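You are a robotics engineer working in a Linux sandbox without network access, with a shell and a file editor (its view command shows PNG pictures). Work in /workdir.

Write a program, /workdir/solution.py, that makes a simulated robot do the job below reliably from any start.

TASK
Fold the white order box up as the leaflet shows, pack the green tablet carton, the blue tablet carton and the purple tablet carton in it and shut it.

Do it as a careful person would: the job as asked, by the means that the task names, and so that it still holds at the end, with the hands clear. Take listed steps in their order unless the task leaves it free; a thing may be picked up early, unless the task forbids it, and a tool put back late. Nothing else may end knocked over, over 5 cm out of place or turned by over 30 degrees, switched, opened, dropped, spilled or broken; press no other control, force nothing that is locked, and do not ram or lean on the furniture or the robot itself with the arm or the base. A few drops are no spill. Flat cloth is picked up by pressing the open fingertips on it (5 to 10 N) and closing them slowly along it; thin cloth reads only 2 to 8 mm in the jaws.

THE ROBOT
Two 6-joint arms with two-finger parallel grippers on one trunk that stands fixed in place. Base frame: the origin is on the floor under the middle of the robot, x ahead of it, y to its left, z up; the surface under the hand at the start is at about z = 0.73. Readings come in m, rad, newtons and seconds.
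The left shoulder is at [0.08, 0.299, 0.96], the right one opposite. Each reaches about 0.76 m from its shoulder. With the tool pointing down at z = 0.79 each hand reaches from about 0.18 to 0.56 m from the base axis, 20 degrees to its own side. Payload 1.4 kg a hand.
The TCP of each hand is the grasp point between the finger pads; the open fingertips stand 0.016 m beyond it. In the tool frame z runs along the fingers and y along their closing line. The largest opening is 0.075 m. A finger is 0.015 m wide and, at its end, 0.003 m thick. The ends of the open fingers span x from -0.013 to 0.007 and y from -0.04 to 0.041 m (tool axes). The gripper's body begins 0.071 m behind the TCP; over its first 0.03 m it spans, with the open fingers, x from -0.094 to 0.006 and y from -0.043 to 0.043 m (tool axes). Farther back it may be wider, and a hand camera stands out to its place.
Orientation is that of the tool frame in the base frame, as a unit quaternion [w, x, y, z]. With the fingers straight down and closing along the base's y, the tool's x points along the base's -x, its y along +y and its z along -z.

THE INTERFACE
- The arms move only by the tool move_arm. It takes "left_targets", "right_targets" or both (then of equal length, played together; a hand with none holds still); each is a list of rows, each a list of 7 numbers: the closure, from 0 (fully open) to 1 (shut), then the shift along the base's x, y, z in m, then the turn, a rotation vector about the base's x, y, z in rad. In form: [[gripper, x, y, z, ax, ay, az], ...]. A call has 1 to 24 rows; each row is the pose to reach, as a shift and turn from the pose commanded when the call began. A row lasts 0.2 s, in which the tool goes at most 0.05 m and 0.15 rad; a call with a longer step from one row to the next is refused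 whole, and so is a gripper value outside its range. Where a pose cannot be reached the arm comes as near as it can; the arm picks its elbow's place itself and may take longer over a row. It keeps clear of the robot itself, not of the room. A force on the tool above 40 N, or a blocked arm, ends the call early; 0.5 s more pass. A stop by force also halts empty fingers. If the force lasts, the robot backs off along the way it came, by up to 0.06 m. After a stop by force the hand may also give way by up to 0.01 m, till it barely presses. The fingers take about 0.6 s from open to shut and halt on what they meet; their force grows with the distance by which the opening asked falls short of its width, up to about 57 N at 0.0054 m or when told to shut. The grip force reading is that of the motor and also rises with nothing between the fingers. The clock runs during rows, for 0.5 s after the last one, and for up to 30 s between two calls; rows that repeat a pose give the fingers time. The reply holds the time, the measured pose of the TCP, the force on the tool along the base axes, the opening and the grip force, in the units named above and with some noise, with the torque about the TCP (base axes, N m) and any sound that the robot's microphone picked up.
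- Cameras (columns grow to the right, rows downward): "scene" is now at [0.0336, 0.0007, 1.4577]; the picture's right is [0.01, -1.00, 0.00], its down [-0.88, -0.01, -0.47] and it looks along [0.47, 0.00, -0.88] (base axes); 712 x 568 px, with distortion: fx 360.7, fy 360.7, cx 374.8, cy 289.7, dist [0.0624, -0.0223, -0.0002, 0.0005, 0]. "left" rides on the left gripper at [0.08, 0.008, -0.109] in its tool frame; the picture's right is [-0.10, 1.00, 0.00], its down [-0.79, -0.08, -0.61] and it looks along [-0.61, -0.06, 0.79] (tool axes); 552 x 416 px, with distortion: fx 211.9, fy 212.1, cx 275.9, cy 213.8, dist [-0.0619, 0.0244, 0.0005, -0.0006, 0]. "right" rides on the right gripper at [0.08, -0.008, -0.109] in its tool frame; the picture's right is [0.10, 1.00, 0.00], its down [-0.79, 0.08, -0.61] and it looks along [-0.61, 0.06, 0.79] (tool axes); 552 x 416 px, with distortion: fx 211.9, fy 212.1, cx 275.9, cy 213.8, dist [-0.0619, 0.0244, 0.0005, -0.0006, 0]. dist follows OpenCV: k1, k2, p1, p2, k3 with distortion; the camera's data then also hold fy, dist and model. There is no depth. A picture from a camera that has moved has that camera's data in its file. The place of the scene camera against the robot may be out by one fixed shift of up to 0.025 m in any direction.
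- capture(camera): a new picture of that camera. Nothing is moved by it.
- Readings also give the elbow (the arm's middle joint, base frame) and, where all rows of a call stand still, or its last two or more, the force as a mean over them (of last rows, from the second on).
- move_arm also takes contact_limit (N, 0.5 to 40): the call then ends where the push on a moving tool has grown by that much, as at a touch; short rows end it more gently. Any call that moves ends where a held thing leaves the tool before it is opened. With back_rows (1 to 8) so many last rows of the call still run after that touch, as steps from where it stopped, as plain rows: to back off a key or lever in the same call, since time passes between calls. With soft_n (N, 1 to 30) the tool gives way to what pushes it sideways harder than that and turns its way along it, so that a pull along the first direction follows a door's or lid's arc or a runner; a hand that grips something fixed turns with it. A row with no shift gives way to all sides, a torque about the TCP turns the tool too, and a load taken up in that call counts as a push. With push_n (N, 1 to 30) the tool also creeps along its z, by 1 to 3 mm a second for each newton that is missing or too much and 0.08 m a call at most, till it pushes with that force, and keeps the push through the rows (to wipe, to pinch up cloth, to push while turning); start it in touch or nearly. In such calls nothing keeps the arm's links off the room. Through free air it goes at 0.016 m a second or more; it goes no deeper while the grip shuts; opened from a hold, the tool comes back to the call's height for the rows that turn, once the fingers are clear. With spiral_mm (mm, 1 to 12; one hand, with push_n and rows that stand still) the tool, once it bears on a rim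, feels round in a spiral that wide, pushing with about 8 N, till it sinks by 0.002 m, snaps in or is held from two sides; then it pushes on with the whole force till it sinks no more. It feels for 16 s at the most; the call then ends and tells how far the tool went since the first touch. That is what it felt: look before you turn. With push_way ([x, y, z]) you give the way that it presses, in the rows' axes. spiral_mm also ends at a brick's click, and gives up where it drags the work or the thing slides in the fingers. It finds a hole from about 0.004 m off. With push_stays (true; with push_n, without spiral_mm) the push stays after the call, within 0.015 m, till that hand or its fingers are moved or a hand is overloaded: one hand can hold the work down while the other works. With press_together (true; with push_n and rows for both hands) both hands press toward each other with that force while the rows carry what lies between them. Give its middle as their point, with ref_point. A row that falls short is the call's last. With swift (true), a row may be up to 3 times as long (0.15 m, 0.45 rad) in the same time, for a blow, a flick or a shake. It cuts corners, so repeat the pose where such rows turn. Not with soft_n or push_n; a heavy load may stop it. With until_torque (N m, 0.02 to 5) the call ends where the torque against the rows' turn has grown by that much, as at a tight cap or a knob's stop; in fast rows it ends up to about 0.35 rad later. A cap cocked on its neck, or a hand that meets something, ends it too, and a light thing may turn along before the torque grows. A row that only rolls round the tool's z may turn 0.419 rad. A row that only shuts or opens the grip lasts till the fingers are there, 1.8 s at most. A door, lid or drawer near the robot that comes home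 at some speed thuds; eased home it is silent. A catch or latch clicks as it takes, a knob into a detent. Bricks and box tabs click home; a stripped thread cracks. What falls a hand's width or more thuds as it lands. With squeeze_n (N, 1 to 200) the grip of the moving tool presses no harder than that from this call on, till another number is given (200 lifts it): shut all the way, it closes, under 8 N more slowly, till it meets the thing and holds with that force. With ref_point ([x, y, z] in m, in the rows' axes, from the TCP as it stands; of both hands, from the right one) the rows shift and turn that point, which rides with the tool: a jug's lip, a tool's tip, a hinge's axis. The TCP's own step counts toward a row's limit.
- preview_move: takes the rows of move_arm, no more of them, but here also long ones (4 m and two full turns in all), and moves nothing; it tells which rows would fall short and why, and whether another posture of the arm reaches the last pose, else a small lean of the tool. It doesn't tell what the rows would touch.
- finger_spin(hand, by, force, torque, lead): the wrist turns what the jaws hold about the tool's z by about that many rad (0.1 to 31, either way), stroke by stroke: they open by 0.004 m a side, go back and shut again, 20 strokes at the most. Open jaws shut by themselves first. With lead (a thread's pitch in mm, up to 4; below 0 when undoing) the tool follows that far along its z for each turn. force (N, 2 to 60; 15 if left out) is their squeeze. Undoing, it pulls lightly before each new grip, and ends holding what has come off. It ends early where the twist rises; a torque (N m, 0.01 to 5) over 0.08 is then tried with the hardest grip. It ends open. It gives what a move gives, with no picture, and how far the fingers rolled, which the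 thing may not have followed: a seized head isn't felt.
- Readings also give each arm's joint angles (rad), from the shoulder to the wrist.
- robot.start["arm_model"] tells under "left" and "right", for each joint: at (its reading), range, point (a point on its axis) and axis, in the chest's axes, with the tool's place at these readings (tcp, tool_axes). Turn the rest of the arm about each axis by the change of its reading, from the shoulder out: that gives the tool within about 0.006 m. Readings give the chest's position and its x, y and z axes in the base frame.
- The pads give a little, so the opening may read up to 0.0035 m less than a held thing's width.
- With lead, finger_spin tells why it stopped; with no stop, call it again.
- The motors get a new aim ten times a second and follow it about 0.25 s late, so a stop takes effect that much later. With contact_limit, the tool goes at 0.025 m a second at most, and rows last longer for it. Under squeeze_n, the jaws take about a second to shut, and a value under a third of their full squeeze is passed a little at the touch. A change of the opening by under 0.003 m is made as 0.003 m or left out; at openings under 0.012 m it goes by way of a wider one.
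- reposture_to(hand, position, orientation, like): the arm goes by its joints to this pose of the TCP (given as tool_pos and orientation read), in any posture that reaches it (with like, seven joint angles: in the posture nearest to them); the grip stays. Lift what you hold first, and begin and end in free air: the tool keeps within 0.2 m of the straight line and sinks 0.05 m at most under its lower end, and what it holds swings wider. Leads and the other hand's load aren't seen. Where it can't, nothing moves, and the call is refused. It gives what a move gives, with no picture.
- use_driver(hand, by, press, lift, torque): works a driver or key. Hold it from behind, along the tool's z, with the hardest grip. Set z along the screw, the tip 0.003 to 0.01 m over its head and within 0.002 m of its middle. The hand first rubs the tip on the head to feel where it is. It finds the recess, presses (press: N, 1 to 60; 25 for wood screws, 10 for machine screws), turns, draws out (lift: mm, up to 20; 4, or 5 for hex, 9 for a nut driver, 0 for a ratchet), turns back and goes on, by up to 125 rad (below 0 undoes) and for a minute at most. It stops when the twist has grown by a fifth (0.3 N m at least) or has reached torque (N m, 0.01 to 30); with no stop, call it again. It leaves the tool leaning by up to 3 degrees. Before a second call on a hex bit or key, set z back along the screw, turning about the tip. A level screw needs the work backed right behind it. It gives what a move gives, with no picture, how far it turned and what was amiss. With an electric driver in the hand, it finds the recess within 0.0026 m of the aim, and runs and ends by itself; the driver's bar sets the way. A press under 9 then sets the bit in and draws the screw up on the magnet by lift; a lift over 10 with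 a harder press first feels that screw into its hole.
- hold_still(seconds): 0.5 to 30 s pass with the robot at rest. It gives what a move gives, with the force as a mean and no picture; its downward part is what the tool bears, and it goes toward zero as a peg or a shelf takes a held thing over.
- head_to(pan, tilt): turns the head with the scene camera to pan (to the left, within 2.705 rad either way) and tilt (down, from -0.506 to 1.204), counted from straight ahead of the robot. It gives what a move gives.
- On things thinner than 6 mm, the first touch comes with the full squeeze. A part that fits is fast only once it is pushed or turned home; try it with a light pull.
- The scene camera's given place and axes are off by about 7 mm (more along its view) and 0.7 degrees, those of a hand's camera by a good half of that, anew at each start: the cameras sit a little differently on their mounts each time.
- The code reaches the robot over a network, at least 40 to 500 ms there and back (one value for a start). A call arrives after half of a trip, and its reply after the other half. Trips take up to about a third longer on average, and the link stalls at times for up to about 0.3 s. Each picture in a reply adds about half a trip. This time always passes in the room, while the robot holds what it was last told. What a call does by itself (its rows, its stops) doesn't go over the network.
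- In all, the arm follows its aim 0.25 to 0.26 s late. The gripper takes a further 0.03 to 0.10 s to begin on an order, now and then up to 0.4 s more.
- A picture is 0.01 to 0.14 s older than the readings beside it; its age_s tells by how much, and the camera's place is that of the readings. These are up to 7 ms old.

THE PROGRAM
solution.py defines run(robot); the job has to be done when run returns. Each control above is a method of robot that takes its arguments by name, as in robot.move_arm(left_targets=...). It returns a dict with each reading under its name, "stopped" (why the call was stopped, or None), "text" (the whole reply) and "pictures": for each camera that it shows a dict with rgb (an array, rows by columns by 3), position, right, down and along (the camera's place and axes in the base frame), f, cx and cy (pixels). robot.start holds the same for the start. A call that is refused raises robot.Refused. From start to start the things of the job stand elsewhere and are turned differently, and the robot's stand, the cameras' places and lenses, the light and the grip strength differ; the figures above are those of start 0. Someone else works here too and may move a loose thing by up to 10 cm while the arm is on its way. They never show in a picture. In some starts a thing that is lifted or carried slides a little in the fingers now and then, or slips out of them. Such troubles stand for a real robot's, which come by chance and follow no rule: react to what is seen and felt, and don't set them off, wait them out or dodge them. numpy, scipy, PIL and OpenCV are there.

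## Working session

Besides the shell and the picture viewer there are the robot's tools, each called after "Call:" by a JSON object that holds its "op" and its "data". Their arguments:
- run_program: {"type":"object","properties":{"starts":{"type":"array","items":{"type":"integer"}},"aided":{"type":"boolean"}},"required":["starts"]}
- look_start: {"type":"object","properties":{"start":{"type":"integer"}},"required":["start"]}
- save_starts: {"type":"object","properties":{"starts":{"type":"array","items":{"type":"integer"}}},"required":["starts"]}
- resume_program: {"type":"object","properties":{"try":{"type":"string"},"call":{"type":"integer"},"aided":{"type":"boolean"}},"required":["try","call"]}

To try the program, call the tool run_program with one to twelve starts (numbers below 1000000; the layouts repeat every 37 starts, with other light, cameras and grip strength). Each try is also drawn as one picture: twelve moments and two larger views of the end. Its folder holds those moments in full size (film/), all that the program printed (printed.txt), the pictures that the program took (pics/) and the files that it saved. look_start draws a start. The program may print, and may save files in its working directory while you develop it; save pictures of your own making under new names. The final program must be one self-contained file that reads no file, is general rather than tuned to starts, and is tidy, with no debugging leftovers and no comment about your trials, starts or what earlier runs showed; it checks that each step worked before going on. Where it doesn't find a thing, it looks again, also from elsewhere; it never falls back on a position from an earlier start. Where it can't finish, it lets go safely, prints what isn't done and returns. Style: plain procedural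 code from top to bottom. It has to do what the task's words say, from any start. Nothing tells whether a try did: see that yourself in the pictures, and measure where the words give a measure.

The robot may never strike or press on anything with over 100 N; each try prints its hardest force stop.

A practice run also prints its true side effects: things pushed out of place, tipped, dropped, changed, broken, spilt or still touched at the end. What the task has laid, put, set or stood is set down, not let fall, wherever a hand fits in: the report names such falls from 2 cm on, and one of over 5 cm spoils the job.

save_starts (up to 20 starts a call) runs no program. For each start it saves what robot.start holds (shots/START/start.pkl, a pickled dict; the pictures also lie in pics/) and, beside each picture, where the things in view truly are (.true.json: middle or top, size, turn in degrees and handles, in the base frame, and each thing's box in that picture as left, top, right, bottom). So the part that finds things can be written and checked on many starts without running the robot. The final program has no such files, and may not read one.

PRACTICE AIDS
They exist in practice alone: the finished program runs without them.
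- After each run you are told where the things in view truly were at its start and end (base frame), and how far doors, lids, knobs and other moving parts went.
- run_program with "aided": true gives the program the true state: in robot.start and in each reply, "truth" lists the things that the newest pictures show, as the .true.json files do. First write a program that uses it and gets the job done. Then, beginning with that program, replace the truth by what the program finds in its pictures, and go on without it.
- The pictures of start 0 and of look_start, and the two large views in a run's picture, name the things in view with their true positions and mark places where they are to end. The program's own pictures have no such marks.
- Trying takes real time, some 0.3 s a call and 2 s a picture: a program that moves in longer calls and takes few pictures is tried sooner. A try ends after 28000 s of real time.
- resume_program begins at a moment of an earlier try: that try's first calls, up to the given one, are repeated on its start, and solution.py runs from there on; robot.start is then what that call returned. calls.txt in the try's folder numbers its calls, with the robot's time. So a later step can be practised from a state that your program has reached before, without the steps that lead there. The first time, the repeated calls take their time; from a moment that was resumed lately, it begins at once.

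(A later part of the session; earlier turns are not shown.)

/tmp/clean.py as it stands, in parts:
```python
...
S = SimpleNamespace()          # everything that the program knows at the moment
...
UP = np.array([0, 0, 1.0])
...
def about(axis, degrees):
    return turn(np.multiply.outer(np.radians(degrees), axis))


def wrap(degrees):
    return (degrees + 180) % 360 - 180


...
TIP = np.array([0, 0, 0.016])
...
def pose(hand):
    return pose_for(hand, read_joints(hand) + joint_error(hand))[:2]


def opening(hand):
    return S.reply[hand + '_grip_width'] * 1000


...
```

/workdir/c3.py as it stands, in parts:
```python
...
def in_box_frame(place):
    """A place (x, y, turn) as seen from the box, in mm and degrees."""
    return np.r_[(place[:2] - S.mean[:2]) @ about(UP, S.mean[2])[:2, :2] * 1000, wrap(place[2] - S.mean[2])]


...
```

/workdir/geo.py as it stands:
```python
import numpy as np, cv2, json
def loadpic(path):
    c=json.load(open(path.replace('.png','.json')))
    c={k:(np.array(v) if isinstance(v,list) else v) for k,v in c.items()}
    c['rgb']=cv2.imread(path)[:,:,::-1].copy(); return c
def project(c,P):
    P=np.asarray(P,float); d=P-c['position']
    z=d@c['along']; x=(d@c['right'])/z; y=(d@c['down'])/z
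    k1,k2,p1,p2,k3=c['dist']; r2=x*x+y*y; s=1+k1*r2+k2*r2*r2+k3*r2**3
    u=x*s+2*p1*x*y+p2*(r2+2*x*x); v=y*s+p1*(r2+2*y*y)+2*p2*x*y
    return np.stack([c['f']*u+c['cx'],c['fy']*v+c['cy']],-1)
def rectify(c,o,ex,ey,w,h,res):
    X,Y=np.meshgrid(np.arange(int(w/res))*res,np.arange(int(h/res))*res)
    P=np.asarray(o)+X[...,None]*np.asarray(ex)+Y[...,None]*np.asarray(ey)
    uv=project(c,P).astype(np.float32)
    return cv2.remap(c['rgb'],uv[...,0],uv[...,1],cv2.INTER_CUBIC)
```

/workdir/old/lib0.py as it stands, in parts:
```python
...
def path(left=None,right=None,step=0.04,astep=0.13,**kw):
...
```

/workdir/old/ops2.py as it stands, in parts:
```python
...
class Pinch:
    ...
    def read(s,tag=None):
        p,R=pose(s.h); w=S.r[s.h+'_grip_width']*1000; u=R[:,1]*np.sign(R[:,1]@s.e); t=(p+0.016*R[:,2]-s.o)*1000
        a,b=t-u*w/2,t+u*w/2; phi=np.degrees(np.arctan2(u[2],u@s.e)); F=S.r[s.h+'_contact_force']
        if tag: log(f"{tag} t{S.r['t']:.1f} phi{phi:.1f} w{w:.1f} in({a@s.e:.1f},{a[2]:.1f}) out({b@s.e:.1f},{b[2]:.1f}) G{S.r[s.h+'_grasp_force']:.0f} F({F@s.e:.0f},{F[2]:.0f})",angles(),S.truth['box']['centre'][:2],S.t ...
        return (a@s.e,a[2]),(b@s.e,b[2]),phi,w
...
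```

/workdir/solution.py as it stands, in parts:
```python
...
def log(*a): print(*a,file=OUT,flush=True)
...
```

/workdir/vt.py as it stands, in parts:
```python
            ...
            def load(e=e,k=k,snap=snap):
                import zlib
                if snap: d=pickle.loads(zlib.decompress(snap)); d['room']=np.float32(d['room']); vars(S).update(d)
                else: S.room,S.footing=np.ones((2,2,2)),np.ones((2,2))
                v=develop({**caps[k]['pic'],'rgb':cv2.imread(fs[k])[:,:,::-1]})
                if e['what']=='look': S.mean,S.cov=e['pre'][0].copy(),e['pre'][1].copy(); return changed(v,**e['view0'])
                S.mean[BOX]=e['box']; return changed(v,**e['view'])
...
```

```bash
cd /workdir && cat vt.py | head -30; cat > te.py <<'E'
from vt import *
def trace(run,a,b):
    L=pickle.load(open(f'runs/{run}/log.pkl','rb')); print('##',run)
    for i,e in enumerate(L):
        if e['what']=='look': S.mean=e['post']
        if e['what']!='move_arm' or not a<=e['call']<=b: continue
        S.reply=e; h=[k[:-8] for k in e['args'] if 'targets' in k][0]
        p,R=pose(h); t=[in_box_frame(np.r_[(p+R@TIP+s*R[:,1]*opening(h)/2000)[:2],0])[:2].round() for s in(1,-1)]
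        bx=e['box']
        print(e['call'],h[0],*t,'z%d'%((p+R@TIP)[2]*1000-730),'w%d G%d'%(opening(h),e[h+'_grasp_force']),(np.array(e[h+'_contact_force'])@about(UP,S.mean[2])).round().astype(int),in_box_frame(np.r_[bx['centre'][:2],bx['yaw']]).round(),{k:v for k,v in e['tr'].items() if k in sys.argv[4].split(',')}.values(),(e['stopped'] or '')[:30])
trace(sys.argv[1],int(sys.argv[2]),int(sys.argv[3]))
E
python3 te.py 078_start126 217 235 'left side,left front ear';python3 te.py 078_start126 196 214 'right side,right front ear'
```

```text
import numpy as np, cv2, pickle, json, glob, os, sys, time
np.set_printoptions(precision=4,suppress=True,linewidth=200)
for _f in sorted(glob.glob('/workdir/c[0-9].py')): exec(compile(open(_f).read(),_f,'exec'))
import geo
def truthb(T):
    b=T['box']; return np.array([*b['centre'][:2],b['yaw']]+[T[n]['now'] if n in T else 0 for n in NAMES[1:]])
def draw(v,b,up=1):
    im=cv2.resize(np.uint8(np.clip(v.rgb-6,0,255)),None,fx=up,fy=up,interpolation=cv2.INTER_CUBIC); e=contour(v,b); w,m=agreement(v,b)
    for i in np.flatnonzero(w>0):
        cv2.circle(im,tuple(((e.uv[i]+.5)*up*16-8).astype(int).tolist()),14,(0,160,0) if m[i]>.5 else (255,0,0),-1,cv2.LINE_AA,4)
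    return im
def sheet(ims,n,f='pics/v1.png'):
    H,W=np.max([i.shape[:2] for i in ims],0); ims=[np.pad(i,((0,H-i.shape[0]),(0,W-i.shape[1]),(0,0))) for i in ims]
    ims=list(ims)+[ims[0]*0]*(-len(ims)%n); cv2.imwrite('/workdir/'+f,np.vstack([np.hstack(ims[i:i+n]) for i in range(0,len(ims),n)])[:,:,::-1])
def looks(run):
    """yield (entry, loader) for each logged look; loader() sets S and gives the view"""
    L=pickle.load(open(f'/workdir/runs/{run}/log.pkl','rb')); fs=sorted(glob.glob(f'/workdir/runs/{run}/pics/*.png'),key=lambda f:int(os.path.basename(f).split('_')[0]))
    caps=[e for e in L if e['what']=='capture']; fs=fs[len(fs)-len(caps):]; k=-1; snap=None; out=[]
    for e in L:
        if e['what']=='capture': k+=1
        if e['what']=='mark': snap=e['snap']
        if e['what'] in('look','carton'):
            def load(e=e,k=k,snap=snap):
                import zlib
                if snap: d=pickle.loads(zlib.decompress(snap)); d['room']=np.float32(d['room']); vars(S).update(d)
                else: S.room,S.footing=np.ones((2,2,2)),np.ones((2,2))
                v=develop({**caps[k]['pic'],'rgb':cv2.imread(fs[k])[:,:,::-1]})
                if e['what']=='look': S.mean,S.cov=e['pre'][0].copy(),e['pre'][1].copy(); return changed(v,**e['view0'])
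                S.mean[BOX]=e['box']; return changed(v,**e['view'])
            out.append((e,load))
## 078_start126
218 r [-55. -80.] [-129.  -90.] z18 w75 G0 [1 0 1] [0. 2. 0.] dict_values([70, -10]) 
219 r [-53. -82.] [-127.  -92.] z31 w75 G0 [0 0 0] [0. 2. 0.] dict_values([70, -10]) 
220 r [-57. -78.] [-131.  -89.] z27 w75 G0 [-1  1  0] [0. 2. 0.] dict_values([70, -10]) 
221 r [-54. -82.] [-128.  -92.] z8 w75 G0 [0 1 1] [0. 2. 0.] dict_values([70, -10]) 
222 r [-41. -79.] [-115.  -88.] z7 w75 G0 [-1  1  1] [0. 2. 0.] dict_values([70, -10]) 
223 r [-38. -79.] [-113.  -89.] z9 w75 G0 [-2  1  1] [0. 2. 0.] dict_values([70, -10]) 
224 r [-38. -81.] [-112.  -90.] z11 w75 G0 [-1  0  1] [0. 2. 0.] dict_values([70, -10]) 
225 r [-39. -81.] [-113.  -90.] z3 w74 G0 [-2 -1 22] [0. 2. 0.] dict_values([70, -10]) 
226 r [-40. -81.] [-91. -90.] z3 w52 G0 [-2  0 17] [-1.  2.  0.] dict_values([83, 5]) 
227 r [-42. -83.] [-77. -89.] z1 w34 G0 [-1 -2 18] [-3.  1.  0.] dict_values([92, 26]) 
228 r [-43. -82.] [-67. -78.] z1 w24 G0 [-1 -4 20] [-3.  1.  0.] dict_values([91, 57]) 
229 r [-42. -79.] [-65. -61.] z1 w28 G0 [-3 -4 20] [ 13.  -4. -12.] dict_values([92, 76]) 
230 r [-43. -77.] [-68. -40.] z1 w44 G0 [-2  1 21] [ 13.  -4. -12.] dict_values([78, 137]) 
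231 r [-42. -78.] [-72. -30.] z1 w56 G0 [-1 -1 20] [ 13.  -4. -12.] dict_values([44, 172]) 
232 r [-39. -83.] [-75. -25.] z0 w68 G0 [-2  1 19] [ 11.  -4. -11.] dict_values([34, 172]) 
233 r [-37. -80.] [-111.  -89.] z56 w75 G0 [-2  2  0] [ 10.  -2. -11.] dict_values([58, 93]) 
## 078_start126
197 r [ 115. -100.] [ 41. -90.] z20 w75 G0 [-1  0  0] [ 1.  1. -0.] dict_values([69, -8]) 
198 r [116. -91.] [ 42. -81.] z20 w75 G0 [-2  2  1] [ 1.  1. -0.] dict_values([69, -8]) 
199 r [121. -93.] [ 47. -83.] z26 w75 G0 [-3  1  0] [ 1.  1. -0.] dict_values([69, -8]) 
200 r [110. -86.] [ 35. -76.] z2 w75 G0 [-2  0  5] [ 1.  1. -0.] dict_values([69, -8]) 
201 r [107. -95.] [ 33. -85.] z9 w75 G0 [ 3 -2  0] [ 1.  1. -0.] dict_values([69, -8]) 
202 r [105. -92.] [ 31. -82.] z3 w74 G0 [-2  0  3] [-1.  2. -1.] dict_values([70, -7]) 
203 r [105. -92.] [ 31. -82.] z3 w74 G0 [-2 -1  4] [-1.  2. -1.] dict_values([70, -7]) 
204 r [104. -92.] [ 30. -82.] z1 w74 G0 [-1 -1 26] [-1.  2. -1.] dict_values([71, -8]) 
205 r [ 82. -93.] [ 31. -84.] z1 w52 G0 [-1 -1 17] [-0.  2. -1.] dict_values([90, 8]) 
206 r [ 67. -89.] [ 32. -83.] z-1 w35 G0 [-2  0 20] [ 1.  2. -1.] dict_values([92, 32]) 
207 r [ 57. -77.] [ 33. -82.] z-1 w24 G0 [-2  0 19] [ 1.  2. -1.] dict_values([90, 61]) 
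208 r [ 55. -61.] [ 33. -81.] z0 w29 G0 [-1  0 18] [ 1.  2. -1.] dict_values([92, 93]) 
209 r [ 58. -43.] [ 34. -80.] z0 w44 G0 [-1  0 18] [ 1.  2. -1.] dict_values([86, 124]) 
210 r [ 64. -33.] [ 33. -81.] z0 w57 G0 [ 0 -3 17] [-3. -0.  2.] dict_values([64, 141]) 
211 r [ 71. -24.] [ 33. -81.] z0 w69 G0 [-1 -1 18] [-3. -0.  2.] dict_values([56, 164]) 
212 r [102. -88.] [ 28. -80.] z45 w75 G0 [ 2 -2 -1] [-1.  2.  2.] dict_values([70, 84]) 
```

```bash
cd /workdir && cat > ts2.py <<'E'
import re,glob,pickle,numpy as np
from vt import *
rows=[]
for d in sorted(sum([glob.glob(f'runs/{r}_*') for r in sys.argv[1:]],[])):
    L=pickle.load(open(d+'/log.pkl','rb')); T=open(d+'/log.txt').read().split('\n')
    for i,l in enumerate(T):
        m=re.match(r'\s+swept (\w+)=(\d+) (\w+)=(\d+)',l)
        if not m: continue
        a=[int(x.split()[1]) for x in T[:i] if x.startswith('  look')][-1]; b=[int(x.split()[1]) for x in T[i:] if x.startswith('  look')][0]
        way=[x for x in T[:i] if 'way' in x][-1].split('way')[1]
        E=[e for e in L if e['what']=='move_arm' and a<e['call']<b][-10:-2]
        side={'Rs':'right side','Ls':'left side'}[m[3]]; s=1 if m[1] in('Rbe','Lfe') else -1
        y=np.array([wrap(e['box']['yaw']-E[0]['box']['yaw']) for e in E])*s
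        rows.append((abs(y).max(),d[5:],m[1],m[2],m[4],y.round().astype(int),[e['tr'][side] for e in E],way))
rows.sort(key=lambda r:-r[0])
print(len(rows),np.percentile([r[0] for r in rows],[50,75,90,95]), np.percentile([int(r[4]) for r in rows],[0,2,5,10,25,50,75,90]),np.percentile([int(r[3]) for r in rows],[0,2,5,10,25,50,75,90]))
for r in rows[:12]: print(*r[1:])
print()
for r in sorted(rows,key=lambda r:int(r[4]))[:6]: print(*r[1:])
E
python3 ts2.py 068 069 074 078
```

```text
188 [3.   4.   5.   5.65] [34.   47.74 50.   52.   54.   56.   58.   59.  ] [ 16.    98.58 159.   162.   169.75 172.   172.   172.  ]
074_start20 Rfe 49 92 [  0   0  -1  -1  -1 -18 -27 -27] [84, 84, 85, 96, 93, 93, 93, 93]  ('left', -1, 1) [0.26]
078_start121 Rfe 21 86 [  0   0   0   0 -19 -26 -26 -26] [86, 86, 96, 93, 93, 95, 86, 86]  ('right', -1, 1) [0.26]
074_start3 Lfe 42 92 [  0   0  -1  -2  -2 -15 -21 -22] [70, 70, 81, 92, 92, 92, 92, 92]  ('left', -1, -1) [0.21]
069_start30 Rfe 16 90 [  0   0   0  -1  -1 -12 -19 -19] [71, 71, 77, 84, 91, 92, 92, 92]  ('right', -1, 1) [0.28]
069_start31 Lfe 136 68 [  0   0  -1  -2  -2  -9 -17 -18] [71, 71, 85, 92, 92, 92, 88, 71]  ('right', -1, -1) [0.22]
078_start126 Lfe 172 34 [  0   0   0   0   0 -12 -12 -12] [70, 70, 83, 92, 91, 92, 78, 44]  ('right', -1, -1) [0.21]
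068_start23 Rfe 116 84 [ 0  0 -1 -1 -1 -1 -8 -9] [87, 87, 88, 94, 92, 94, 93, 92]  ('right', -1, 1) [0.21]
069_start30 Lfe 172 40 [ 0  0  0  1  1 -6 -6 -7] [86, 86, 92, 95, 92, 92, 79, 61]  ('right', -1, -1) [0.32]
078_start111 Rfe 172 58 [ 0  0 -4 -5 -5 -5 -5 -7] [88, 88, 87, 92, 93, 92, 81, 62]  ('left', -1, 1) [0.3]
068_start13 Rfe 172 54 [ 0  0 -3 -4 -4 -4 -4 -6] [82, 82, 84, 91, 90, 92, 85, 64]  ('right', -1, 1) [0.24]
068_start10 Lfe 166 57 [ 0  0 -1 -1 -1 -1 -2 -5] [86, 86, 86, 94, 92, 93, 88, 71]  ('right', -1, -1) [0.25]
068_start4 Lbe 172 52 [ 0  0 -2 -2 -2 -2 -2 -5] [86, 86, 86, 93, 92, 92, 81, 62]  ('left', 1, -1) [0.26]

078_start126 Lfe 172 34 [  0   0   0   0   0 -12 -12 -12] [70, 70, 83, 92, 91, 92, 78, 44]  ('right', -1, -1) [0.21]
069_start30 Lfe 172 40 [ 0  0  0  1  1 -6 -6 -7] [86, 86, 92, 95, 92, 92, 79, 61]  ('right', -1, -1) [0.32]
068_start13 Lbe 172 45 [ 0  0  0  0  0  0  0 -3] [84, 84, 85, 93, 91, 92, 75, 58]  ('right', 1, -1) [0.28]
069_start32 Lfe 172 47 [ 0  0 -1 -1 -1 -1 -1 -2] [82, 82, 85, 92, 91, 92, 69, 58]  ('left', -1, -1) [0.31]
069_start29 Rbe 172 48 [ 0  0 -1 -1 -1 -1 -1 -3] [81, 81, 82, 92, 92, 92, 77, 58]  ('right', 1, 1) [0.28]
074_start11 Lbe 172 49 [ 0  0 -1 -1 -1 -1 -2 -2] [82, 82, 84, 93, 92, 92, 74, 60]  ('left', 1, -1) [0.27]
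```

```bash
cd /workdir && sed -i "s/\[e\['tr'\]\[side\] for e in E\],way/[e['tr'][side] for e in E],[e['tr'][side.split()[0]+(' front' if 'f' in m[1] else ' back')+' ear'] for e in E],E[0]['call'],way/" ts2.py && python3 ts2.py 068 069 074 078 | head -10; python3 te.py 078_start121 0 0 x; grep -n -B1 -A3 'swept Rfe=21' runs/078_start121/log.txt
```

```text
188 [3.   4.   5.   5.65] [34.   47.74 50.   52.   54.   56.   58.   59.  ] [ 16.    98.58 159.   162.   169.75 172.   172.   172.  ]
074_start20 Rfe 49 92 [  0   0  -1  -1  -1 -18 -27 -27] [84, 84, 85, 96, 93, 93, 93, 93] [-6, -6, 6, 22, 48, 50, 49, 49] 211  ('left', -1, 1) [0.26]
078_start121 Rfe 21 86 [  0   0   0   0 -19 -26 -26 -26] [86, 86, 96, 93, 93, 95, 86, 86] [-8, 5, 22, 44, 41, 28, 21, 21] 200  ('right', -1, 1) [0.26]
074_start3 Lfe 42 92 [  0   0  -1  -2  -2 -15 -21 -22] [70, 70, 81, 92, 92, 92, 92, 92] [-10, -10, -1, 10, 37, 43, 42, 42] 258  ('left', -1, -1) [0.21]
069_start30 Rfe 16 90 [  0   0   0  -1  -1 -12 -19 -19] [71, 71, 77, 84, 91, 92, 92, 92] [-10, -10, -4, 8, 30, 36, 35, 35] 244  ('right', -1, 1) [0.28]
069_start31 Lfe 136 68 [  0   0  -1  -2  -2  -9 -17 -18] [71, 71, 85, 92, 92, 92, 88, 71] [-10, -10, -1, 14, 43, 57, 119, 143] 318  ('right', -1, -1) [0.22]
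078_start126 Lfe 172 34 [  0   0   0   0   0 -12 -12 -12] [70, 70, 83, 92, 91, 92, 78, 44] [-10, -10, 5, 26, 57, 76, 137, 172] 224  ('right', -1, -1) [0.21]
068_start23 Rfe 116 84 [ 0  0 -1 -1 -1 -1 -8 -9] [87, 87, 88, 94, 92, 94, 93, 92] [-15, -15, 5, 29, 60, 94, 94, 98] 164  ('right', -1, 1) [0.21]
069_start30 Lfe 172 40 [ 0  0  0  1  1 -6 -6 -7] [86, 86, 92, 95, 92, 92, 79, 61] [-9, -9, 8, 22, 55, 82, 131, 167] 300  ('right', -1, -1) [0.32]
078_start111 Rfe 172 58 [ 0  0 -4 -5 -5 -5 -5 -7] [88, 88, 87, 92, 93, 92, 81, 62] [-16, -16, 3, 20, 46, 75, 130, 168] 209  ('left', -1, 1) [0.3]
## 078_start121
62-  look 192 r q0.79 [3. 2. 1.] Rfe0/-8 Lfe0/-8 Rbe0/-8 Lbe0/-8
63:      swept Rfe=21 Rs=86
64-  look 211 r q0.86 [ 3. -0.  0.] Rfe22/21 Lfe0/-8 Rbe0/-8 Lbe0/-8
65-      way ('right', -1, 1) [0.27]
66-  look 214 r q0.84 [ 3. -0.  0.] Rfe21/21 Lfe0/-8 Rbe0/-8 Lbe0/-8
```

```bash
cd /workdir && sed -n 1,75p c2.py
```

```text
# ---------------------------------------------------------------- the box's shape

def mirrored(outline):
    return [(-x, y) for x, y in outline[::-1]]


def symmetric(half):
    return half + mirrored(half)


CARD = 0.003
SIDE = [(86.5, -53.3), (127.2, -53.3), (127.2, 53.3), (86.5, 53.3)]
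FRONT_EAR = [(88.7, -53.3), (88.7, -105.5), (115, -105.5), (125, -86), (125, -53.3)]
BACK_EAR = [(125.2, 53.3), (125.2, 79), (115, 99.3), (88.9, 99.3), (88.9, 53.3)]
WING = [(82, 101), (88, 102.7), (94, 106.3), (101, 113.7), (108.5, 125), (115, 139), (115, 179.3), (82, 192.3)]
SLOT = [(29.4, -52), (29.4, -48), (65, -48), (65, -52)]
SLOTS = [SLOT, mirrored(SLOT)]
# Each panel on the flat blank (mm; x to the box's right, y toward the lid):
# what it hangs on, a point of its crease, the way from the crease into it, and its outline.
PANELS = {
    'floor': (None, (0, 0), (0, 1), symmetric([(86.5, -56.5), (86.5, 56.5)])),
    'right side': ('floor', (86.5, 0), (1, 0), SIDE),
    'left side': ('floor', (-86.5, 0), (-1, 0), mirrored(SIDE)),
    'right front ear': ('right side', (107, -53.3), (0, -1), FRONT_EAR),
    'left front ear': ('left side', (-107, -53.3), (0, -1), mirrored(FRONT_EAR)),
    'right back ear': ('right side', (107, 53.3), (0, 1), BACK_EAR),
    'left back ear': ('left side', (-107, 53.3), (0, 1), mirrored(BACK_EAR)),
    'front wall': ('floor', (0, -56.5), (0, -1), symmetric([(86.5, -97.6), (86.5, -56.5)])),
    'wall top': ('front wall', (0, -97.6), (0, -1), symmetric([(83.3, -104.4), (83.3, -97.6)])),
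    'inner wall': ('wall top', (0, -104.4), (0, -1), symmetric(
        [(29.5, -142.2), (31, -145.3), (63.5, -145.3), (65, -142.2), (80.5, -142.2), (83.2, -104.4)])),
    'back wall': ('floor', (0, 56.5), (0, 1), symmetric([(86.5, 56.5), (86.5, 96.5), (82, 97.6)])),
    'lid': ('back wall', (0, 97.6), (0, 1), symmetric([(82, 97.6), (82, 199), (76.5, 200.6)])),
    'right lid wing': ('lid', (82, 159), (1, 0), WING),
    'left lid wing': ('lid', (-82, 159), (-1, 0), mirrored(WING)),
    'lid flap': ('lid', (0, 200.6), (0, 1), symmetric([(76.5, 200.6), (65.5, 233.3)])),
}
NAMES = list(PANELS)

# One Kalman filter holds the box (x, y, turn and the 14 fold angles), the error of the scene camera
# and, for each arm, the lasting and the momentary errors of its joints.
BOX, SCENE = slice(0, 17), slice(17, 23)
ARM = {'left': slice(23, 35), 'right': slice(35, 47)}
FOLD = {name: 2 + i for i, name in enumerate(NAMES) if i}


def angle(name):
    return S.mean[FOLD[name]]


def expect(index, value, spread):
    """Replace what the filter holds at index by a new guess."""
    index = np.arange(len(S.mean))[index].reshape(-1)
    S.mean[index] = value
    S.cov[index, :] = S.cov[:, index] = 0
    S.cov[index, index] = np.square(spread)


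def loosen(shift, degrees):
    """The box may have slid by about so much."""
    S.cov[:3, :3] += np.diag([shift, shift, degrees]) ** 2


def apart(first, second):
    """How far two places (x, y, turn) differ, a turn counting as its way at 0.1 m."""
    return np.hypot(np.linalg.norm(first[:2] - second[:2]), 0.1 * np.radians(wrap(first[2] - second[2])))


def on_box(box, x, y, z):
    """The point that lies x, y mm from the middle of the box's floor and z mm over the table."""
    return np.array([box[0], box[1], TABLE]) + about(UP, box[2]) @ np.array([x, y, z]) / 1000


def panel_frames(box):
    """For each panel, the turn and the shift that take the flat blank to where it is."""
```

```bash
cd /workdir && python3 - <<'E'
from vt import *
L=pickle.load(open('runs/078_start123/log.pkl','rb'))
last=None
for e in L:
    t=e.get('truth')
    if t and 'peg board' in t:
        c=(tuple(np.round(t['peg board']['centre'],3)),round(t['peg board']['yaw']))
        if c!=last: print(e['what'],e['call'],c); last=c
for e in L:
    if e['what']=='move_arm' and e['call']>596:
        h=[k[:-8] for k in e['args'] if 'targets' in k][0]
        if e['call']>660 or e['call'] in(637,638,639,642): print(e['call'],h[0],len(e['args'][h+'_targets']),np.round(e[h+'_tool_pos'],3),round(e[h+'_grip_width']*1000),np.round(e[h+'_contact_force']),(e['stopped'] or '')[:40])
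    if e['what']=='carton' and e['call']>620: print('   carton',e['call'],e['view']['camera'],e['a'][0],np.round(e['a'][1],3),e['a'][2:],'q%.2f'%e['q'],e['r'])
E
```

```text
look 5 ((np.float64(0.443), np.float64(-0.43), np.float64(0.744)), -90)
carton 641 ((np.float64(0.33), np.float64(-0.502), np.float64(0.744)), -12)
   carton 626 scene blue [0.4 0.  0. ] (0.6,) q0.79 [  0.398   0.058 158.   ]
   carton 630 right blue [  0.398   0.058 158.   ] (0.03, 30) q0.56 [  0.379   0.058 159.   ]
637 r 5 [0.386 0.062 0.784] 0 [3. 1. 3.] 
638 r 24 [ 0.287 -0.476  0.908] 75 [ 1. -1.  0.] 
639 r 12 [ 0.116 -0.509  0.942] 75 [ 0. -1.  0.] 
   carton 641 scene blue [0.4 0.  0. ] (0.6,) q0.77 [  0.389  -0.038 -25.   ]
642 r 24 [ 0.398 -0.109  0.803] 75 [-2. -1.  0.] 
   carton 645 right blue [  0.389  -0.038 -25.   ] (0.03, 30) q0.57 [  0.378  -0.    -22.   ]
   carton 648 right blue [  0.378  -0.    -22.   ] (0.03, 30) q0.55 [  0.374   0.007 -21.   ]
   carton 655 scene blue [0.4 0.  0. ] (0.6,) q0.78 [   0.382    0.025 -203.   ]
   carton 659 right blue [   0.382    0.025 -203.   ] (0.03, 30) q0.51 [   0.383    0.021 -204.   ]
661 r 1 [0.374 0.019 0.783] 50 [-1.  1.  8.] 
662 r 1 [0.374 0.018 0.783] 50 [-2.  2. 11.] 
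663 r 3 [0.375 0.018 0.782] 50 [-1.  2. 18.] 
664 r 1 [0.38  0.013 0.782] 0 [-3. -1. 18.] 
666 r 5 [ 0.4   -0.001  0.785] 0 [-1.  1.  0.] 
667 r 24 [ 0.259 -0.52   0.925] 75 [ 1. -1.  1.] 
668 r 6 [ 0.12  -0.529  0.947] 75 [ 1. -2.  0.] 
   carton 670 scene blue [0.4 0.  0. ] (0.6,) q0.77 [  0.452  -0.024 -16.   ]
671 r 24 [ 0.489 -0.17   0.823] 75 [-3. -0.  0.] 
672 r 5 [ 0.471 -0.049  0.761] 75 [-2.  0.  1.] 
673 r 4 [ 0.459 -0.05   0.793] 75 [-0. -1. -1.] 
674 r 24 [ 0.238 -0.523  0.986] 75 [ 2. -0.  1.] 
675 r 6 [ 0.119 -0.509  0.995] 75 [ 0. -1.  1.] 
   carton 677 scene blue [0.4 0.  0. ] (0.6,) q0.56 None
   carton 677 scene blue [ 0.042 -0.009  0.   ] (0.25,) q0.47 None
   carton 677 scene blue [   0.389    0.037 -232.725] (0.03,) q0.37 None
   carton 677 scene blue [   0.35     0.007 -232.725] (0.03,) q0.11 None
   carton 677 scene blue [   0.429    0.067 -232.725] (0.03,) q0.50 None
678 l 1 [0.132 0.515 0.997] 75 [-0. -2. -1.] 
   carton 680 left blue [0.4 0.  0. ] (0.6,) q0.39 None
   carton 680 left blue [0.091 0.424 0.   ] (0.25,) q0.42 None
   carton 680 left blue [   0.389    0.037 -232.725] (0.03,) q0.00 None
   carton 680 left blue [   0.35     0.007 -232.725] (0.03,) q0.00 None
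   carton 680 left blue [   0.429    0.067 -232.725] (0.03,) q0.00 None
681 l 10 [0.276 0.378 0.996] 75 [-3. -0. -2.] 
   carton 683 left blue [0.4 0.  0. ] (0.6,) q0.29 None
   carton 683 left blue [0.178 0.353 0.   ] (0.25,) q0.35 None
   carton 683 left blue [   0.389    0.037 -232.725] (0.03,) q0.42 None
   carton 683 left blue [   0.35     0.007 -232.725] (0.03,) q0.28 None
   carton 683 left blue [   0.429    0.067 -232.725] (0.03,) q0.44 None
684 l 9 [0.262 0.183 0.998] 75 [-1.  0. -0.] 
   carton 686 left blue [0.4 0.  0. ] (0.6,) q0.48 None
   carton 686 left blue [0.179 0.241 0.   ] (0.25,) q0.31 None
   carton 686 left blue [   0.389    0.037 -232.725] (0.03,) q0.35 None
   carton 686 left blue [   0.35     0.007 -232.725] (0.03,) q0.30 None
   carton 686 left blue [   0.429    0.067 -232.725] (0.03,) q0.40 None
687 l 16 [0.134 0.523 1.   ] 75 [-0.  1.  0.] 
688 r 1 [ 0.12  -0.507  0.993] 75 [-1.  0.  0.] 
   carton 690 right blue [0.4 0.  0. ] (0.6,) q0.63 None
   carton 690 right blue [ 0.089 -0.427  0.   ] (0.25,) q0.41 None
   carton 690 right blue [   0.389    0.037 -232.725] (0.03,) q0.09 None
   carton 690 right blue [   0.35     0.007 -232.725] (0.03,) q0.00 None
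   carton 690 right blue [   0.429    0.067 -232.725] (0.03,) q0.00 None
691 r 10 [ 0.264 -0.381  0.992] 75 [ 1. -1.  1.] 
   carton 693 right blue [0.4 0.  0. ] (0.6,) q0.64 None
   carton 693 right blue [ 0.182 -0.358  0.   ] (0.25,) q0.36 None
   carton 693 right blue [   0.389    0.037 -232.725] (0.03,) q0.48 None
   carton 693 right blue [   0.35     0.007 -232.725] (0.03,) q0.33 None
   carton 693 right blue [   0.429    0.067 -232.725] (0.03,) q0.48 None
694 r 9 [ 0.253 -0.197  0.994] 75 [ 1. -0.  0.] 
   carton 696 right blue [0.4 0.  0. ] (0.6,) q0.59 None
   carton 696 right blue [ 0.18  -0.242  0.   ] (0.25,) q0.46 None
   carton 696 right blue [   0.389    0.037 -232.725] (0.03,) q0.55 None
   carton 696 right blue [   0.35     0.007 -232.725] (0.03,) q0.25 None
   carton 696 right blue [   0.429    0.067 -232.725] (0.03,) q0.38 None
697 r 16 [ 0.118 -0.503  0.992] 75 [-0.  2. -1.] 
```

View /workdir/runs/078_start123/film.png

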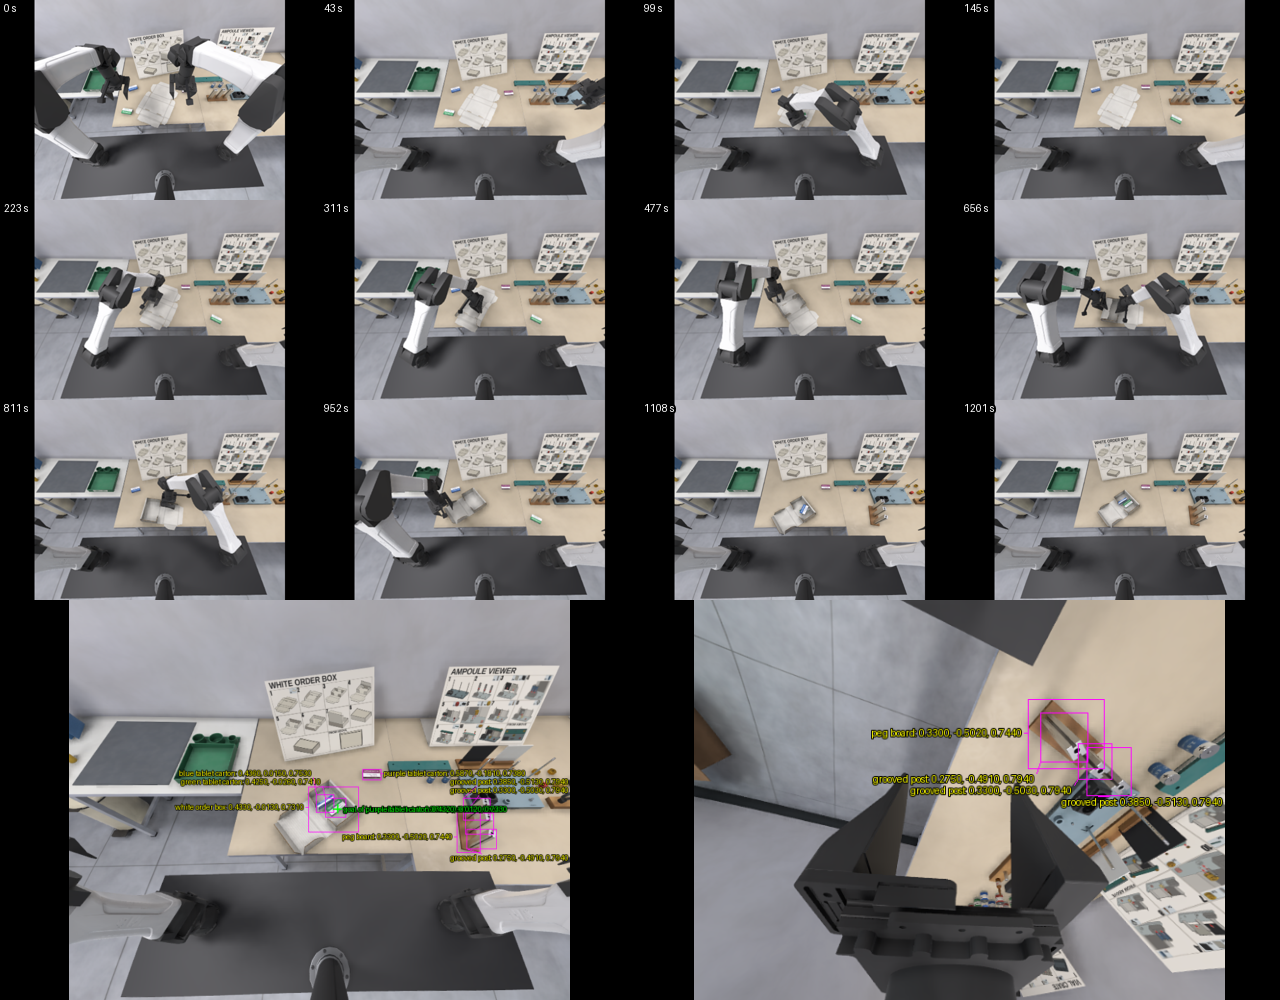

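```bash
cd /workdir && cat > ts3.py <<'E'
from vt import *
n=0;c=0
for d in sorted(sum([glob.glob(f'runs/{r}_*') for r in sys.argv[1:]],[])):
    if not os.path.exists(d+'/log.pkl'): continue
    L=pickle.load(open(d+'/log.pkl','rb')); n+=1
    held={'left':None,'right':None}; k=0
    for e in L:
        if e['what']=='hold_still':
            for h in held:
                if 36<e[h+'_grip_width']*1000<41 and e[h+'_grasp_force']>12 and held[h] is None and last==h and abs(1-lastg)<1e-6: held[h]=e['t']; k+=1; c+=1
        if e['what']=='move_arm':
            h=[x[:-8] for x in e['args'] if 'targets' in x][0]; last=h; lastg=e['args'][h+'_targets'][-1][0]
            if held[h] is not None:
                if lastg<.9: held[h]=None
                elif e[h+'_grip_width']<.03:
                    print(d[5:],'call',e['call'],'grip no',k,'after %.1f s'%(e['t']-held[h]),np.round(e[h+'_tool_pos'],3),e['stopped']); held[h]=None
print(n,'runs',c,'grips')
E
python3 ts3.py 059 06? 07?
```

```text
062_start15 call 29 grip no 1 after 11.5 s [ 0.249 -0.498  0.778] stopped in row 24 (right hand): the held thing left the tool; the commanded pose is now the measured one
065_start12 call 53 grip no 2 after 10.5 s [ 0.313 -0.319  0.77 ] stopped in row 16 (right hand): the held thing left the tool; the commanded pose is now the measured one
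066_start15 call 32 grip no 1 after 13.0 s [ 0.249 -0.496  0.764] stopped in row 1 (right hand): the held thing left the tool; the commanded pose is now the measured one
074_start11 call 583 grip no 4 after 3.7 s [0.36  0.219 0.801] stopped in row 8 (left hand): the held thing left the tool; the commanded pose is now the measured one
074_start19 call 679 grip no 6 after 3.4 s [ 0.238 -0.539  0.872] stopped in row 6 (right hand): the held thing left the tool; the commanded pose is now the measured one
078_start123 call 621 grip no 4 after 8.9 s [0.369 0.015 0.802] stopped in row 5 (left hand): the held thing left the tool; the commanded pose is now the measured one
98 runs 432 grips
```

```bash
cd /workdir && sed -n 75,384p c2.py
```

```text
    """For each panel, the turn and the shift that take the flat blank to where it is."""
    R, t = [about(UP, box[2])], [np.array([box[0], box[1], TABLE + CARD / 2])]
    for fold, (parent, crease, (x, y), _) in zip(box[3:], list(PANELS.values())[1:]):
        j, crease = NAMES.index(parent), np.array([*crease, 0]) / 1000
        K = np.array([[0, 0, -x], [0, 0, -y], [x, y, 0]])
        F = np.eye(3) + sind(fold) * K + (1 - cosd(fold)) * K @ K
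        R.append(R[j] @ F)
        t.append(t[j] + R[j] @ (crease - F @ crease))
    return np.array(R), np.array(t)


def panel_corners(box):
    return [np.c_[np.array(panel[3]) / 1000, np.zeros(len(panel[3]))] @ R.T + t
            for panel, R, t in zip(PANELS.values(), *panel_frames(box))]


def cut_edge_points():
    """Points along all cut edges of the blank: panel number, x, y and the outward direction."""
    points = []
    for k, panel in enumerate(PANELS.values()):
        others = [np.float32(PANELS[name][3]) for name in NAMES if name != NAMES[k]]
        for outline in [panel[3]] + (SLOTS if k == 0 else []):
            for a, b in zip(np.array(outline, float), np.roll(outline, -1, 0)):
                length = np.linalg.norm(b - a)
                out = (b - a)[::-1] * [1, -1] / length
                count = int(length / 4 + 0.5)
                for p in a + np.outer((np.arange(count) + 0.5) / count, b - a):
                    if all(cv2.pointPolygonTest(o, tuple(p + 0.7 * out), False) <= 0 for o in others):
                        points.append((k, *p / 1000, *out))
    return np.array(points)


EDGE = cut_edge_points()
OWNER = EDGE[:, 0].astype(int)


def inside(outline, p):
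    a = np.array(outline) / 1000
    b = np.roll(a, -1, 0)
    x, y = p[:, :1], p[:, 1:2]
    crossing = a[:, 0] + (y - a[:, 1]) * (b[:, 0] - a[:, 0]) / (b[:, 1] - a[:, 1] + 1e-12)
    return (((a[:, 1] > y) != (b[:, 1] > y)) & (x < crossing)).sum(1) % 2 == 1


def ray_hits(eye, points, R, t):
    """For each panel, where the rays from the eye to the points meet it: 1 at the point, inf if missed."""
    hits = np.full((len(R), len(points)), np.inf)
    for k, panel in enumerate(PANELS.values()):
        start, way = (eye - t[k]) @ R[k], (points - eye) @ R[k]
        share = (np.sign(start[2]) * CARD / 2 - start[2]) / (way[:, 2] + 1e-12)
        p = start + share[:, None] * way
        met = (share > 0) & inside(panel[3], p)
        if k == 0:
            met &= ~inside(SLOTS[0], p) & ~inside(SLOTS[1], p)
        hits[k, met] = share[met]
    return hits


# ---------------------------------------------------------------- pictures

def project(view, points):
    d = (points - view.at) @ view.R
    x, y = np.moveaxis(d[..., :2] / np.maximum(d[..., 2:], 1e-3), -1, 0)
    k1, k2, p1, p2, k3 = view.dist
    r = np.minimum(x * x + y * y, 3)
    s = 1 + r * (k1 + r * (k2 + r * k3))
    uv = np.stack([x * s + 2 * p1 * x * y + p2 * (r + 2 * x * x), y * s + p1 * (r + 2 * y * y) + 2 * p2 * x * y], -1)
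    return uv * view.focal + view.middle


def sample(image, uv):
    flat = np.clip(uv.reshape(-1, uv.shape[-2], 2), -9999, 9999).astype(np.float32)
    return cv2.remap(image, flat[..., 0], flat[..., 1], cv2.INTER_LINEAR).reshape(uv.shape[:-1] + image.shape[2:])


def nudged(view, nudge):
    R = turn(nudge[3:])
    return changed(view, at=view.pivot + nudge[:3] + R @ (view.at - view.pivot), R=R @ view.R, pivot=view.pivot + nudge[:3])


def develop(picture):
    """A picture as brightness, warmth of colour and a mask of what the dark robot doesn't hide."""
    u, _, v = np.linalg.svd(np.array([picture['right'], picture['down'], picture['along']], float).T)
    rgb = cv2.GaussianBlur(picture['rgb'].astype(np.float32), (0, 0), 0.7) + 6
    light = np.log(rgb.mean(2))
    dark = cv2.morphologyEx(np.uint8(light < np.percentile(light, 90) - 0.95), cv2.MORPH_OPEN, np.ones((5, 5)))
    at = np.array(picture['position'], float)
    return SimpleNamespace(at=at, pivot=at, R=u @ v, dist=picture['dist'], focal=np.array([picture['f'], picture['fy']]),
                           middle=np.array([picture['cx'], picture['cy']]), rgb=rgb, light=light,
                           warm=np.log(rgb[..., 0] / rgb[..., 2]), seen=1 - np.float32(cv2.dilate(dark, np.ones((7, 7)))))


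# The outline of a fingertip as its hand's camera sees it: a point (mm; y from the pad outward)
# and a direction out of the finger, in tool axes.
FINGERTIP = np.array([(x, 0.3, z, 0, -1, 0) for x, z in ((4, 16), (1, 16), (-2, 16), (-4.5, 16), (-7.5, 14), (-10, 11.5))]
                     + [(7, y, z, 0, 1, 0.3) for y, z in ((2.8, 13), (3.4, 10), (4.1, 6), (4.8, 2), (5.6, -3), (6.6, -8))]
                     + [(6.6, 1.7, 15.4, 0.8, 0, 0.6)] * 3) / 1000
MOUNT_SHIFTS = np.stack(np.meshgrid(*[np.arange(-9, 9.1, 0.6) / 1000] * 3), -1).reshape(-1, 3)


def mount_shift(hand, view, p, R):
    """Where the camera truly sits on the hand (read at p, R), from where its pictures show the open fingertips."""
    if opening(hand) > OPEN - 0.5 and S.mount_looks[hand] < 8:
        tips = np.vstack([(FINGERTIP + [0, OPEN / 2000, 0, 0, 0, 0]) * [1, s, 1, 1, s, 1] for s in (1, -1)])
        outside, within = (sample(view.light, project(view, (tips[:, :3] + s * tips[:, 3:] - MOUNT_SHIFTS[:, None]) @ R.T + p))
                           for s in (0.9, -0.9))
        S.mount_score[hand] += np.clip(outside - within, -1, 1).sum(1)
        S.mount_looks[hand] += 1
    score = S.mount_score[hand] / max(S.mount_looks[hand], 1) - dot(MOUNT_SHIFTS, MOUNT_SHIFTS) / 0.015 ** 2
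    weight = np.exp((score - score.max()) * 2)
    return weight @ MOUNT_SHIFTS / weight.sum()


def picture(camera):
    """A new picture, placed as well as is known, and how the filter's state moves that camera."""
    wait()
    view = develop(S.robot.capture(camera=camera)['pictures'][camera])
    link = np.zeros((23, len(S.mean)))
    link[:17, BOX] = np.eye(17)
    if camera == 'scene':
        link[17:, SCENE] = np.eye(6)
        return changed(nudged(view, S.mean[SCENE]), link=link, camera=camera)
    p, R = read_pose(camera)
    mount_at, mount_R = S.mount.setdefault(camera, ((view.at - p) @ R, R.T @ view.R))
    R = view.R @ mount_R.T
    p = view.at - R @ mount_at
    mount_at = mount_at + mount_shift(camera, view, p, R)
    expect(slice(ARM[camera].start + 6, ARM[camera].stop), 0, np.radians([0.15, 0.15, 0.2, 0.35, 0.35, 0.3]))
    p, R, J = pose_for(camera, joints_for(camera, p, R) + joint_error(camera))
    link[17:, ARM[camera]] = np.hstack([J, J])
    return changed(view, at=p + R @ mount_at, pivot=p, R=R @ mount_R, link=link, camera=camera)


def visible(view, points):
    d = (points - view.at) @ view.R
    return (np.hypot(d[..., 0], d[..., 1]) < 1.7 * d[..., 2]) & (sample(view.seen, project(view, points)) > 0.99)


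def ground_grid(centre, reach, step):
    x, y = np.meshgrid(*[c + np.arange(-round(reach / step), round(reach / step) + 1) * step for c in centre[:2]], indexing='ij')
    return np.stack([x, y, np.full_like(x, TABLE)], -1)


def add_whiteness(view, box):
    """Rate each pixel from 0 (as warm as the table, or dark) to 1 (as neutral as the card)."""
    ground = ground_grid(box, 0.26, 0.008).reshape(-1, 3)
    ground = ground[visible(view, ground) & (np.hypot(*(ground[:, :2] - box[:2]).T) < 0.26)]
    if len(ground) < 50:
        view.white = 0 * view.light
        return
    warm, light = (sample(image, project(view, ground)) for image in (view.warm, view.light))
    bright = light > np.percentile(light, 90) - 0.5
    table = np.percentile(warm[bright], 93)
    for _ in range(3):
        table = np.median(warm[bright & (warm > table - 0.09)])
    card = bright & (warm < table - 0.13) & (warm > table - 0.42)
    card = np.median(warm[card]) if card.sum() > 20 else table - 0.25
    lit = np.clip((view.light - np.percentile(light, 80) + 1.1) / 0.5, 0, 1)
    view.white = np.float32(np.clip((table - view.warm) / (table - card), 0, 1) * lit)
    view.levels = table, card


def edge_places(box, face):
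    R, t = panel_frames(box)
    return np.einsum('nij,nj->ni', R[OWNER], np.c_[EDGE[:, 1:3], face * CARD / 2]) + t[OWNER]


def contour(view, box):
    """The cut edges as the view would show them: pixel, direction across and how much each counts."""
    R, t = panel_frames(box)
    face = np.sign(dot(view.at - t, R[:, :, 2]))[OWNER]
    points = edge_places(box, face)
    normal = R[OWNER, :, 2]
    out = np.einsum('nij,nj->ni', R[OWNER, :, :2], EDGE[:, 3:])
    uv = project(view, points)
    along = project(view, points + 0.001 * np.cross(normal, out)) - uv
    size = np.linalg.norm(along, axis=1)
    across = along[:, ::-1] * [1, -1] / (size[:, None] + 1e-9)
    spread = dot(project(view, points + 0.001 * out) - uv, across)
    across *= np.sign(spread)[:, None]
    beside = points + out * (0.0015 / np.maximum(abs(spread), 0.3))[:, None]
    hits = ray_hits(view.at, np.vstack([points, beside]), R, t)
    hits[np.tile(OWNER, 2), np.arange(2 * len(points))] = np.inf
    before, behind = hits.min(0).reshape(2, -1)
    cut_shows = dot(project(view, points - (face * CARD)[:, None] * normal) - uv, across) > 0.8
    weight = ((before > 0.985) & visible(view, points)) * np.minimum(size * 4, 3) / 3
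    return SimpleNamespace(uv=uv, across=across, face=face, weight=weight, plain=np.isinf(behind) | cut_shows)


def edge_strength(view, edges, reach, span):
    """How much the picture looks like each edge at each offset across it."""
    offsets = np.arange(-reach - span, reach + span + 0.01, 0.5)
    lines = edges.uv[:, None] + offsets[:, None] * edges.across[:, None]
    m = int(2 * span)
    kernel = np.r_[np.ones(m), 0, -np.ones(m)][None] / m
    white, light = (cv2.filter2D(sample(image, lines), -1, kernel)[:, m:-m] for image in (view.white, view.light))
    clear = cv2.erode(np.float32(sample(view.seen, lines) > 0.99), np.ones((1, 2 * m + 1)))[:, m:-m]
    shade = np.where(edges.plain, 0.5, 1)[:, None] * np.minimum(abs(light) * 4, 0.6)
    return offsets[m:-m], np.maximum(white, shade) * clear


def agreement(view, box, reach=1):
    """For each edge point, its weight and how well the picture bears it out."""
    edges = contour(view, box)
    return edges.weight, np.minimum(edge_strength(view, edges, reach, 1.5)[1].max(1), 0.5) * 2


def fit(view, guess, prior, reaches):
    """Pull the box and the camera (17 + 6 numbers) from the guess onto the edges in the picture."""
    start = np.r_[S.mean[BOX], np.zeros(6)]
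    state = np.r_[guess, np.zeros(23 - len(guess))]
    probes = np.r_[1e-4, 1e-4, np.full(15, 0.05), np.full(3, 1e-4), np.full(3, 5e-4)]
    for reach in reaches:
        edges = contour(nudged(view, state[17:]), state[BOX])
        offsets, strength = edge_strength(view, edges, reach, max(1.5, reach // 5))
        J = np.stack([dot(project(nudged(view, s[17:]), edge_places(s[BOX], edges.face)) - edges.uv, edges.across)
                      for s in state + np.diag(probes)], 1) / probes
        change = np.zeros(23)
        for width in np.maximum(reach * np.array([0.7, 0.5, 0.35, 0.25]), 0.8):
            vote = np.maximum(strength - 0.12, 0) ** 2 * np.exp(-0.5 * ((offsets - (J @ change)[:, None]) / width) ** 2)
            total = vote.sum(1)
            weighted = J.T * edges.weight * total / (total + 0.15) / (width ** 2 + 1) / 3
            information = weighted @ J
            pull = np.linalg.solve(np.eye(23) + information @ prior,
                                   weighted @ (vote @ offsets / (total + 1e-9) + J @ (state - start)))
            change = start + prior @ pull - state
        state = state + change
    weight, match = agreement(nudged(view, state[17:]), state[BOX])
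    return SimpleNamespace(state=state, pull=pull, information=information, quality=weight @ match / (weight.sum() + 10),
                           score=weight @ (match - 0.4))


def search(view, reach, turns):
    """The poses near the expected one at which the box's outline covers the white on the table, the best first."""
    step, box = 0.004, S.mean[BOX]
    ground = ground_grid(box, reach + 0.28, step)
    footing = look_up(S.footing, ground)
    white = np.float32((2 * sample(view.white, project(view, ground)) - 1) * visible(view, ground))
    white[(footing < 0) & (white > 0)] = 0
    found = []
    for degrees in turns:
        turned = box + degrees * np.eye(17)[2]
        shape = np.zeros((141, 141), np.uint8)
        for corners in panel_corners(turned):
            shadow = view.at + (corners - view.at) * (view.at[2] - TABLE) / np.maximum(view.at[2] - corners[:, 2:], 0.02)
            cv2.fillPoly(shape, [np.int32(((shadow[:, 1::-1] - box[1::-1]) / step + 70) * 16)], 1, shift=4)
        rim = np.ones((7, 7))
        pattern = 2.0 * shape - cv2.dilate(shape, rim) - 0.7 * cv2.erode(shape, rim)
        scores = cv2.matchTemplate(white, np.float32(pattern), cv2.TM_CCORR)
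        shift = np.array(np.unravel_index(scores.argmax(), scores.shape)) - (len(scores) - 1) / 2
        found.append((scores.max(), turned + np.r_[shift * step, np.zeros(15)]))
    poses = []
    for _, guess in sorted(found, key=lambda each: -each[0]):
        if all(apart(guess, each) > 0.02 for each in poses):
            poses.append(guess)
    return poses


def scan(view, box, index, values):
    """The box with one fold set to the value that the picture bears out best."""
    boxes = np.tile(box, (len(values), 1))
    boxes[:, index] = values
    return boxes[np.argmax([weight @ (match - 0.4) for weight, match in (agreement(view, each, 2) for each in boxes)])]


def believe(view, result):
    """Take a fit into the filter; gives the view with its camera put right."""
    spread = S.cov @ view.link.T
    S.mean = S.mean + spread @ result.pull
    S.cov = S.cov - spread @ np.linalg.solve(np.eye(23) + result.information @ view.link @ spread, result.information) @ spread.T
    S.cov = (S.cov + S.cov.T) / 2
    if view.camera != 'scene':
        p, R = pose(view.camera)
        S.aim[view.camera] = changed(S.aim[view.camera], p=p, R=R)
    return nudged(view, result.state[17:])


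def refit(view, guess, prior, unsure):
    """Fit the box from a guess, trying each fold in `unsure` all through its range."""
    result = fit(view, guess, prior, (12, 8, 4, 3, 2))
    for name, (low, high) in unsure.items():
        box = scan(nudged(view, result.state[17:]), result.state[BOX], FOLD[name], np.arange(low, high + 1, 3))
        result = fit(view, np.r_[box, result.state[17:]], prior, (6, 4, 3, 2))
    return result


def look(view, unsure=None, reach=0.12, turns=range(-40, 41, 4)):
    """Update the box from a picture; `unsure` names folds with the range in which each may lie.

    Gives the view, or None if the box isn't seen within the reach and the turns of where it was expected.
    """
    unsure = unsure or {}
    loosen(0.0005, 0.2)
    S.cov[3:17, 3:17] += np.diag(S.mean[3:17] > 3) * 0.7 ** 2
    for name in unsure:
        expect(FOLD[name], angle(name), 30)
    add_whiteness(view, S.mean[BOX])
    prior = view.link @ S.cov @ view.link.T
    result = max((refit(view, guess, prior, unsure) for guess in (S.mean[BOX], search(view, 0.03, range(-12, 13, 3))[0])),
                 key=lambda each: each.score)
    wide, doubtful = np.diag(np.r_[0.1, 0.1, 30, np.zeros(20)]) ** 2, result.quality < 0.6
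    others = [refit(view, guess, prior + wide, unsure) for guess in search(view, reach, turns)[:4 if doubtful else 1]
              if doubtful or apart(guess, result.state) > 0.015]
    moved = max(others or [result], key=lambda each: each.score)
    if moved.quality > 0.54 and moved.score > 1.15 * max(result.score, 0) + 5:
        loosen(0.1, 30)
        result = moved
    S.quality = result.quality  #dev
    return believe(view, result) if result.quality > 0.5 else None
```

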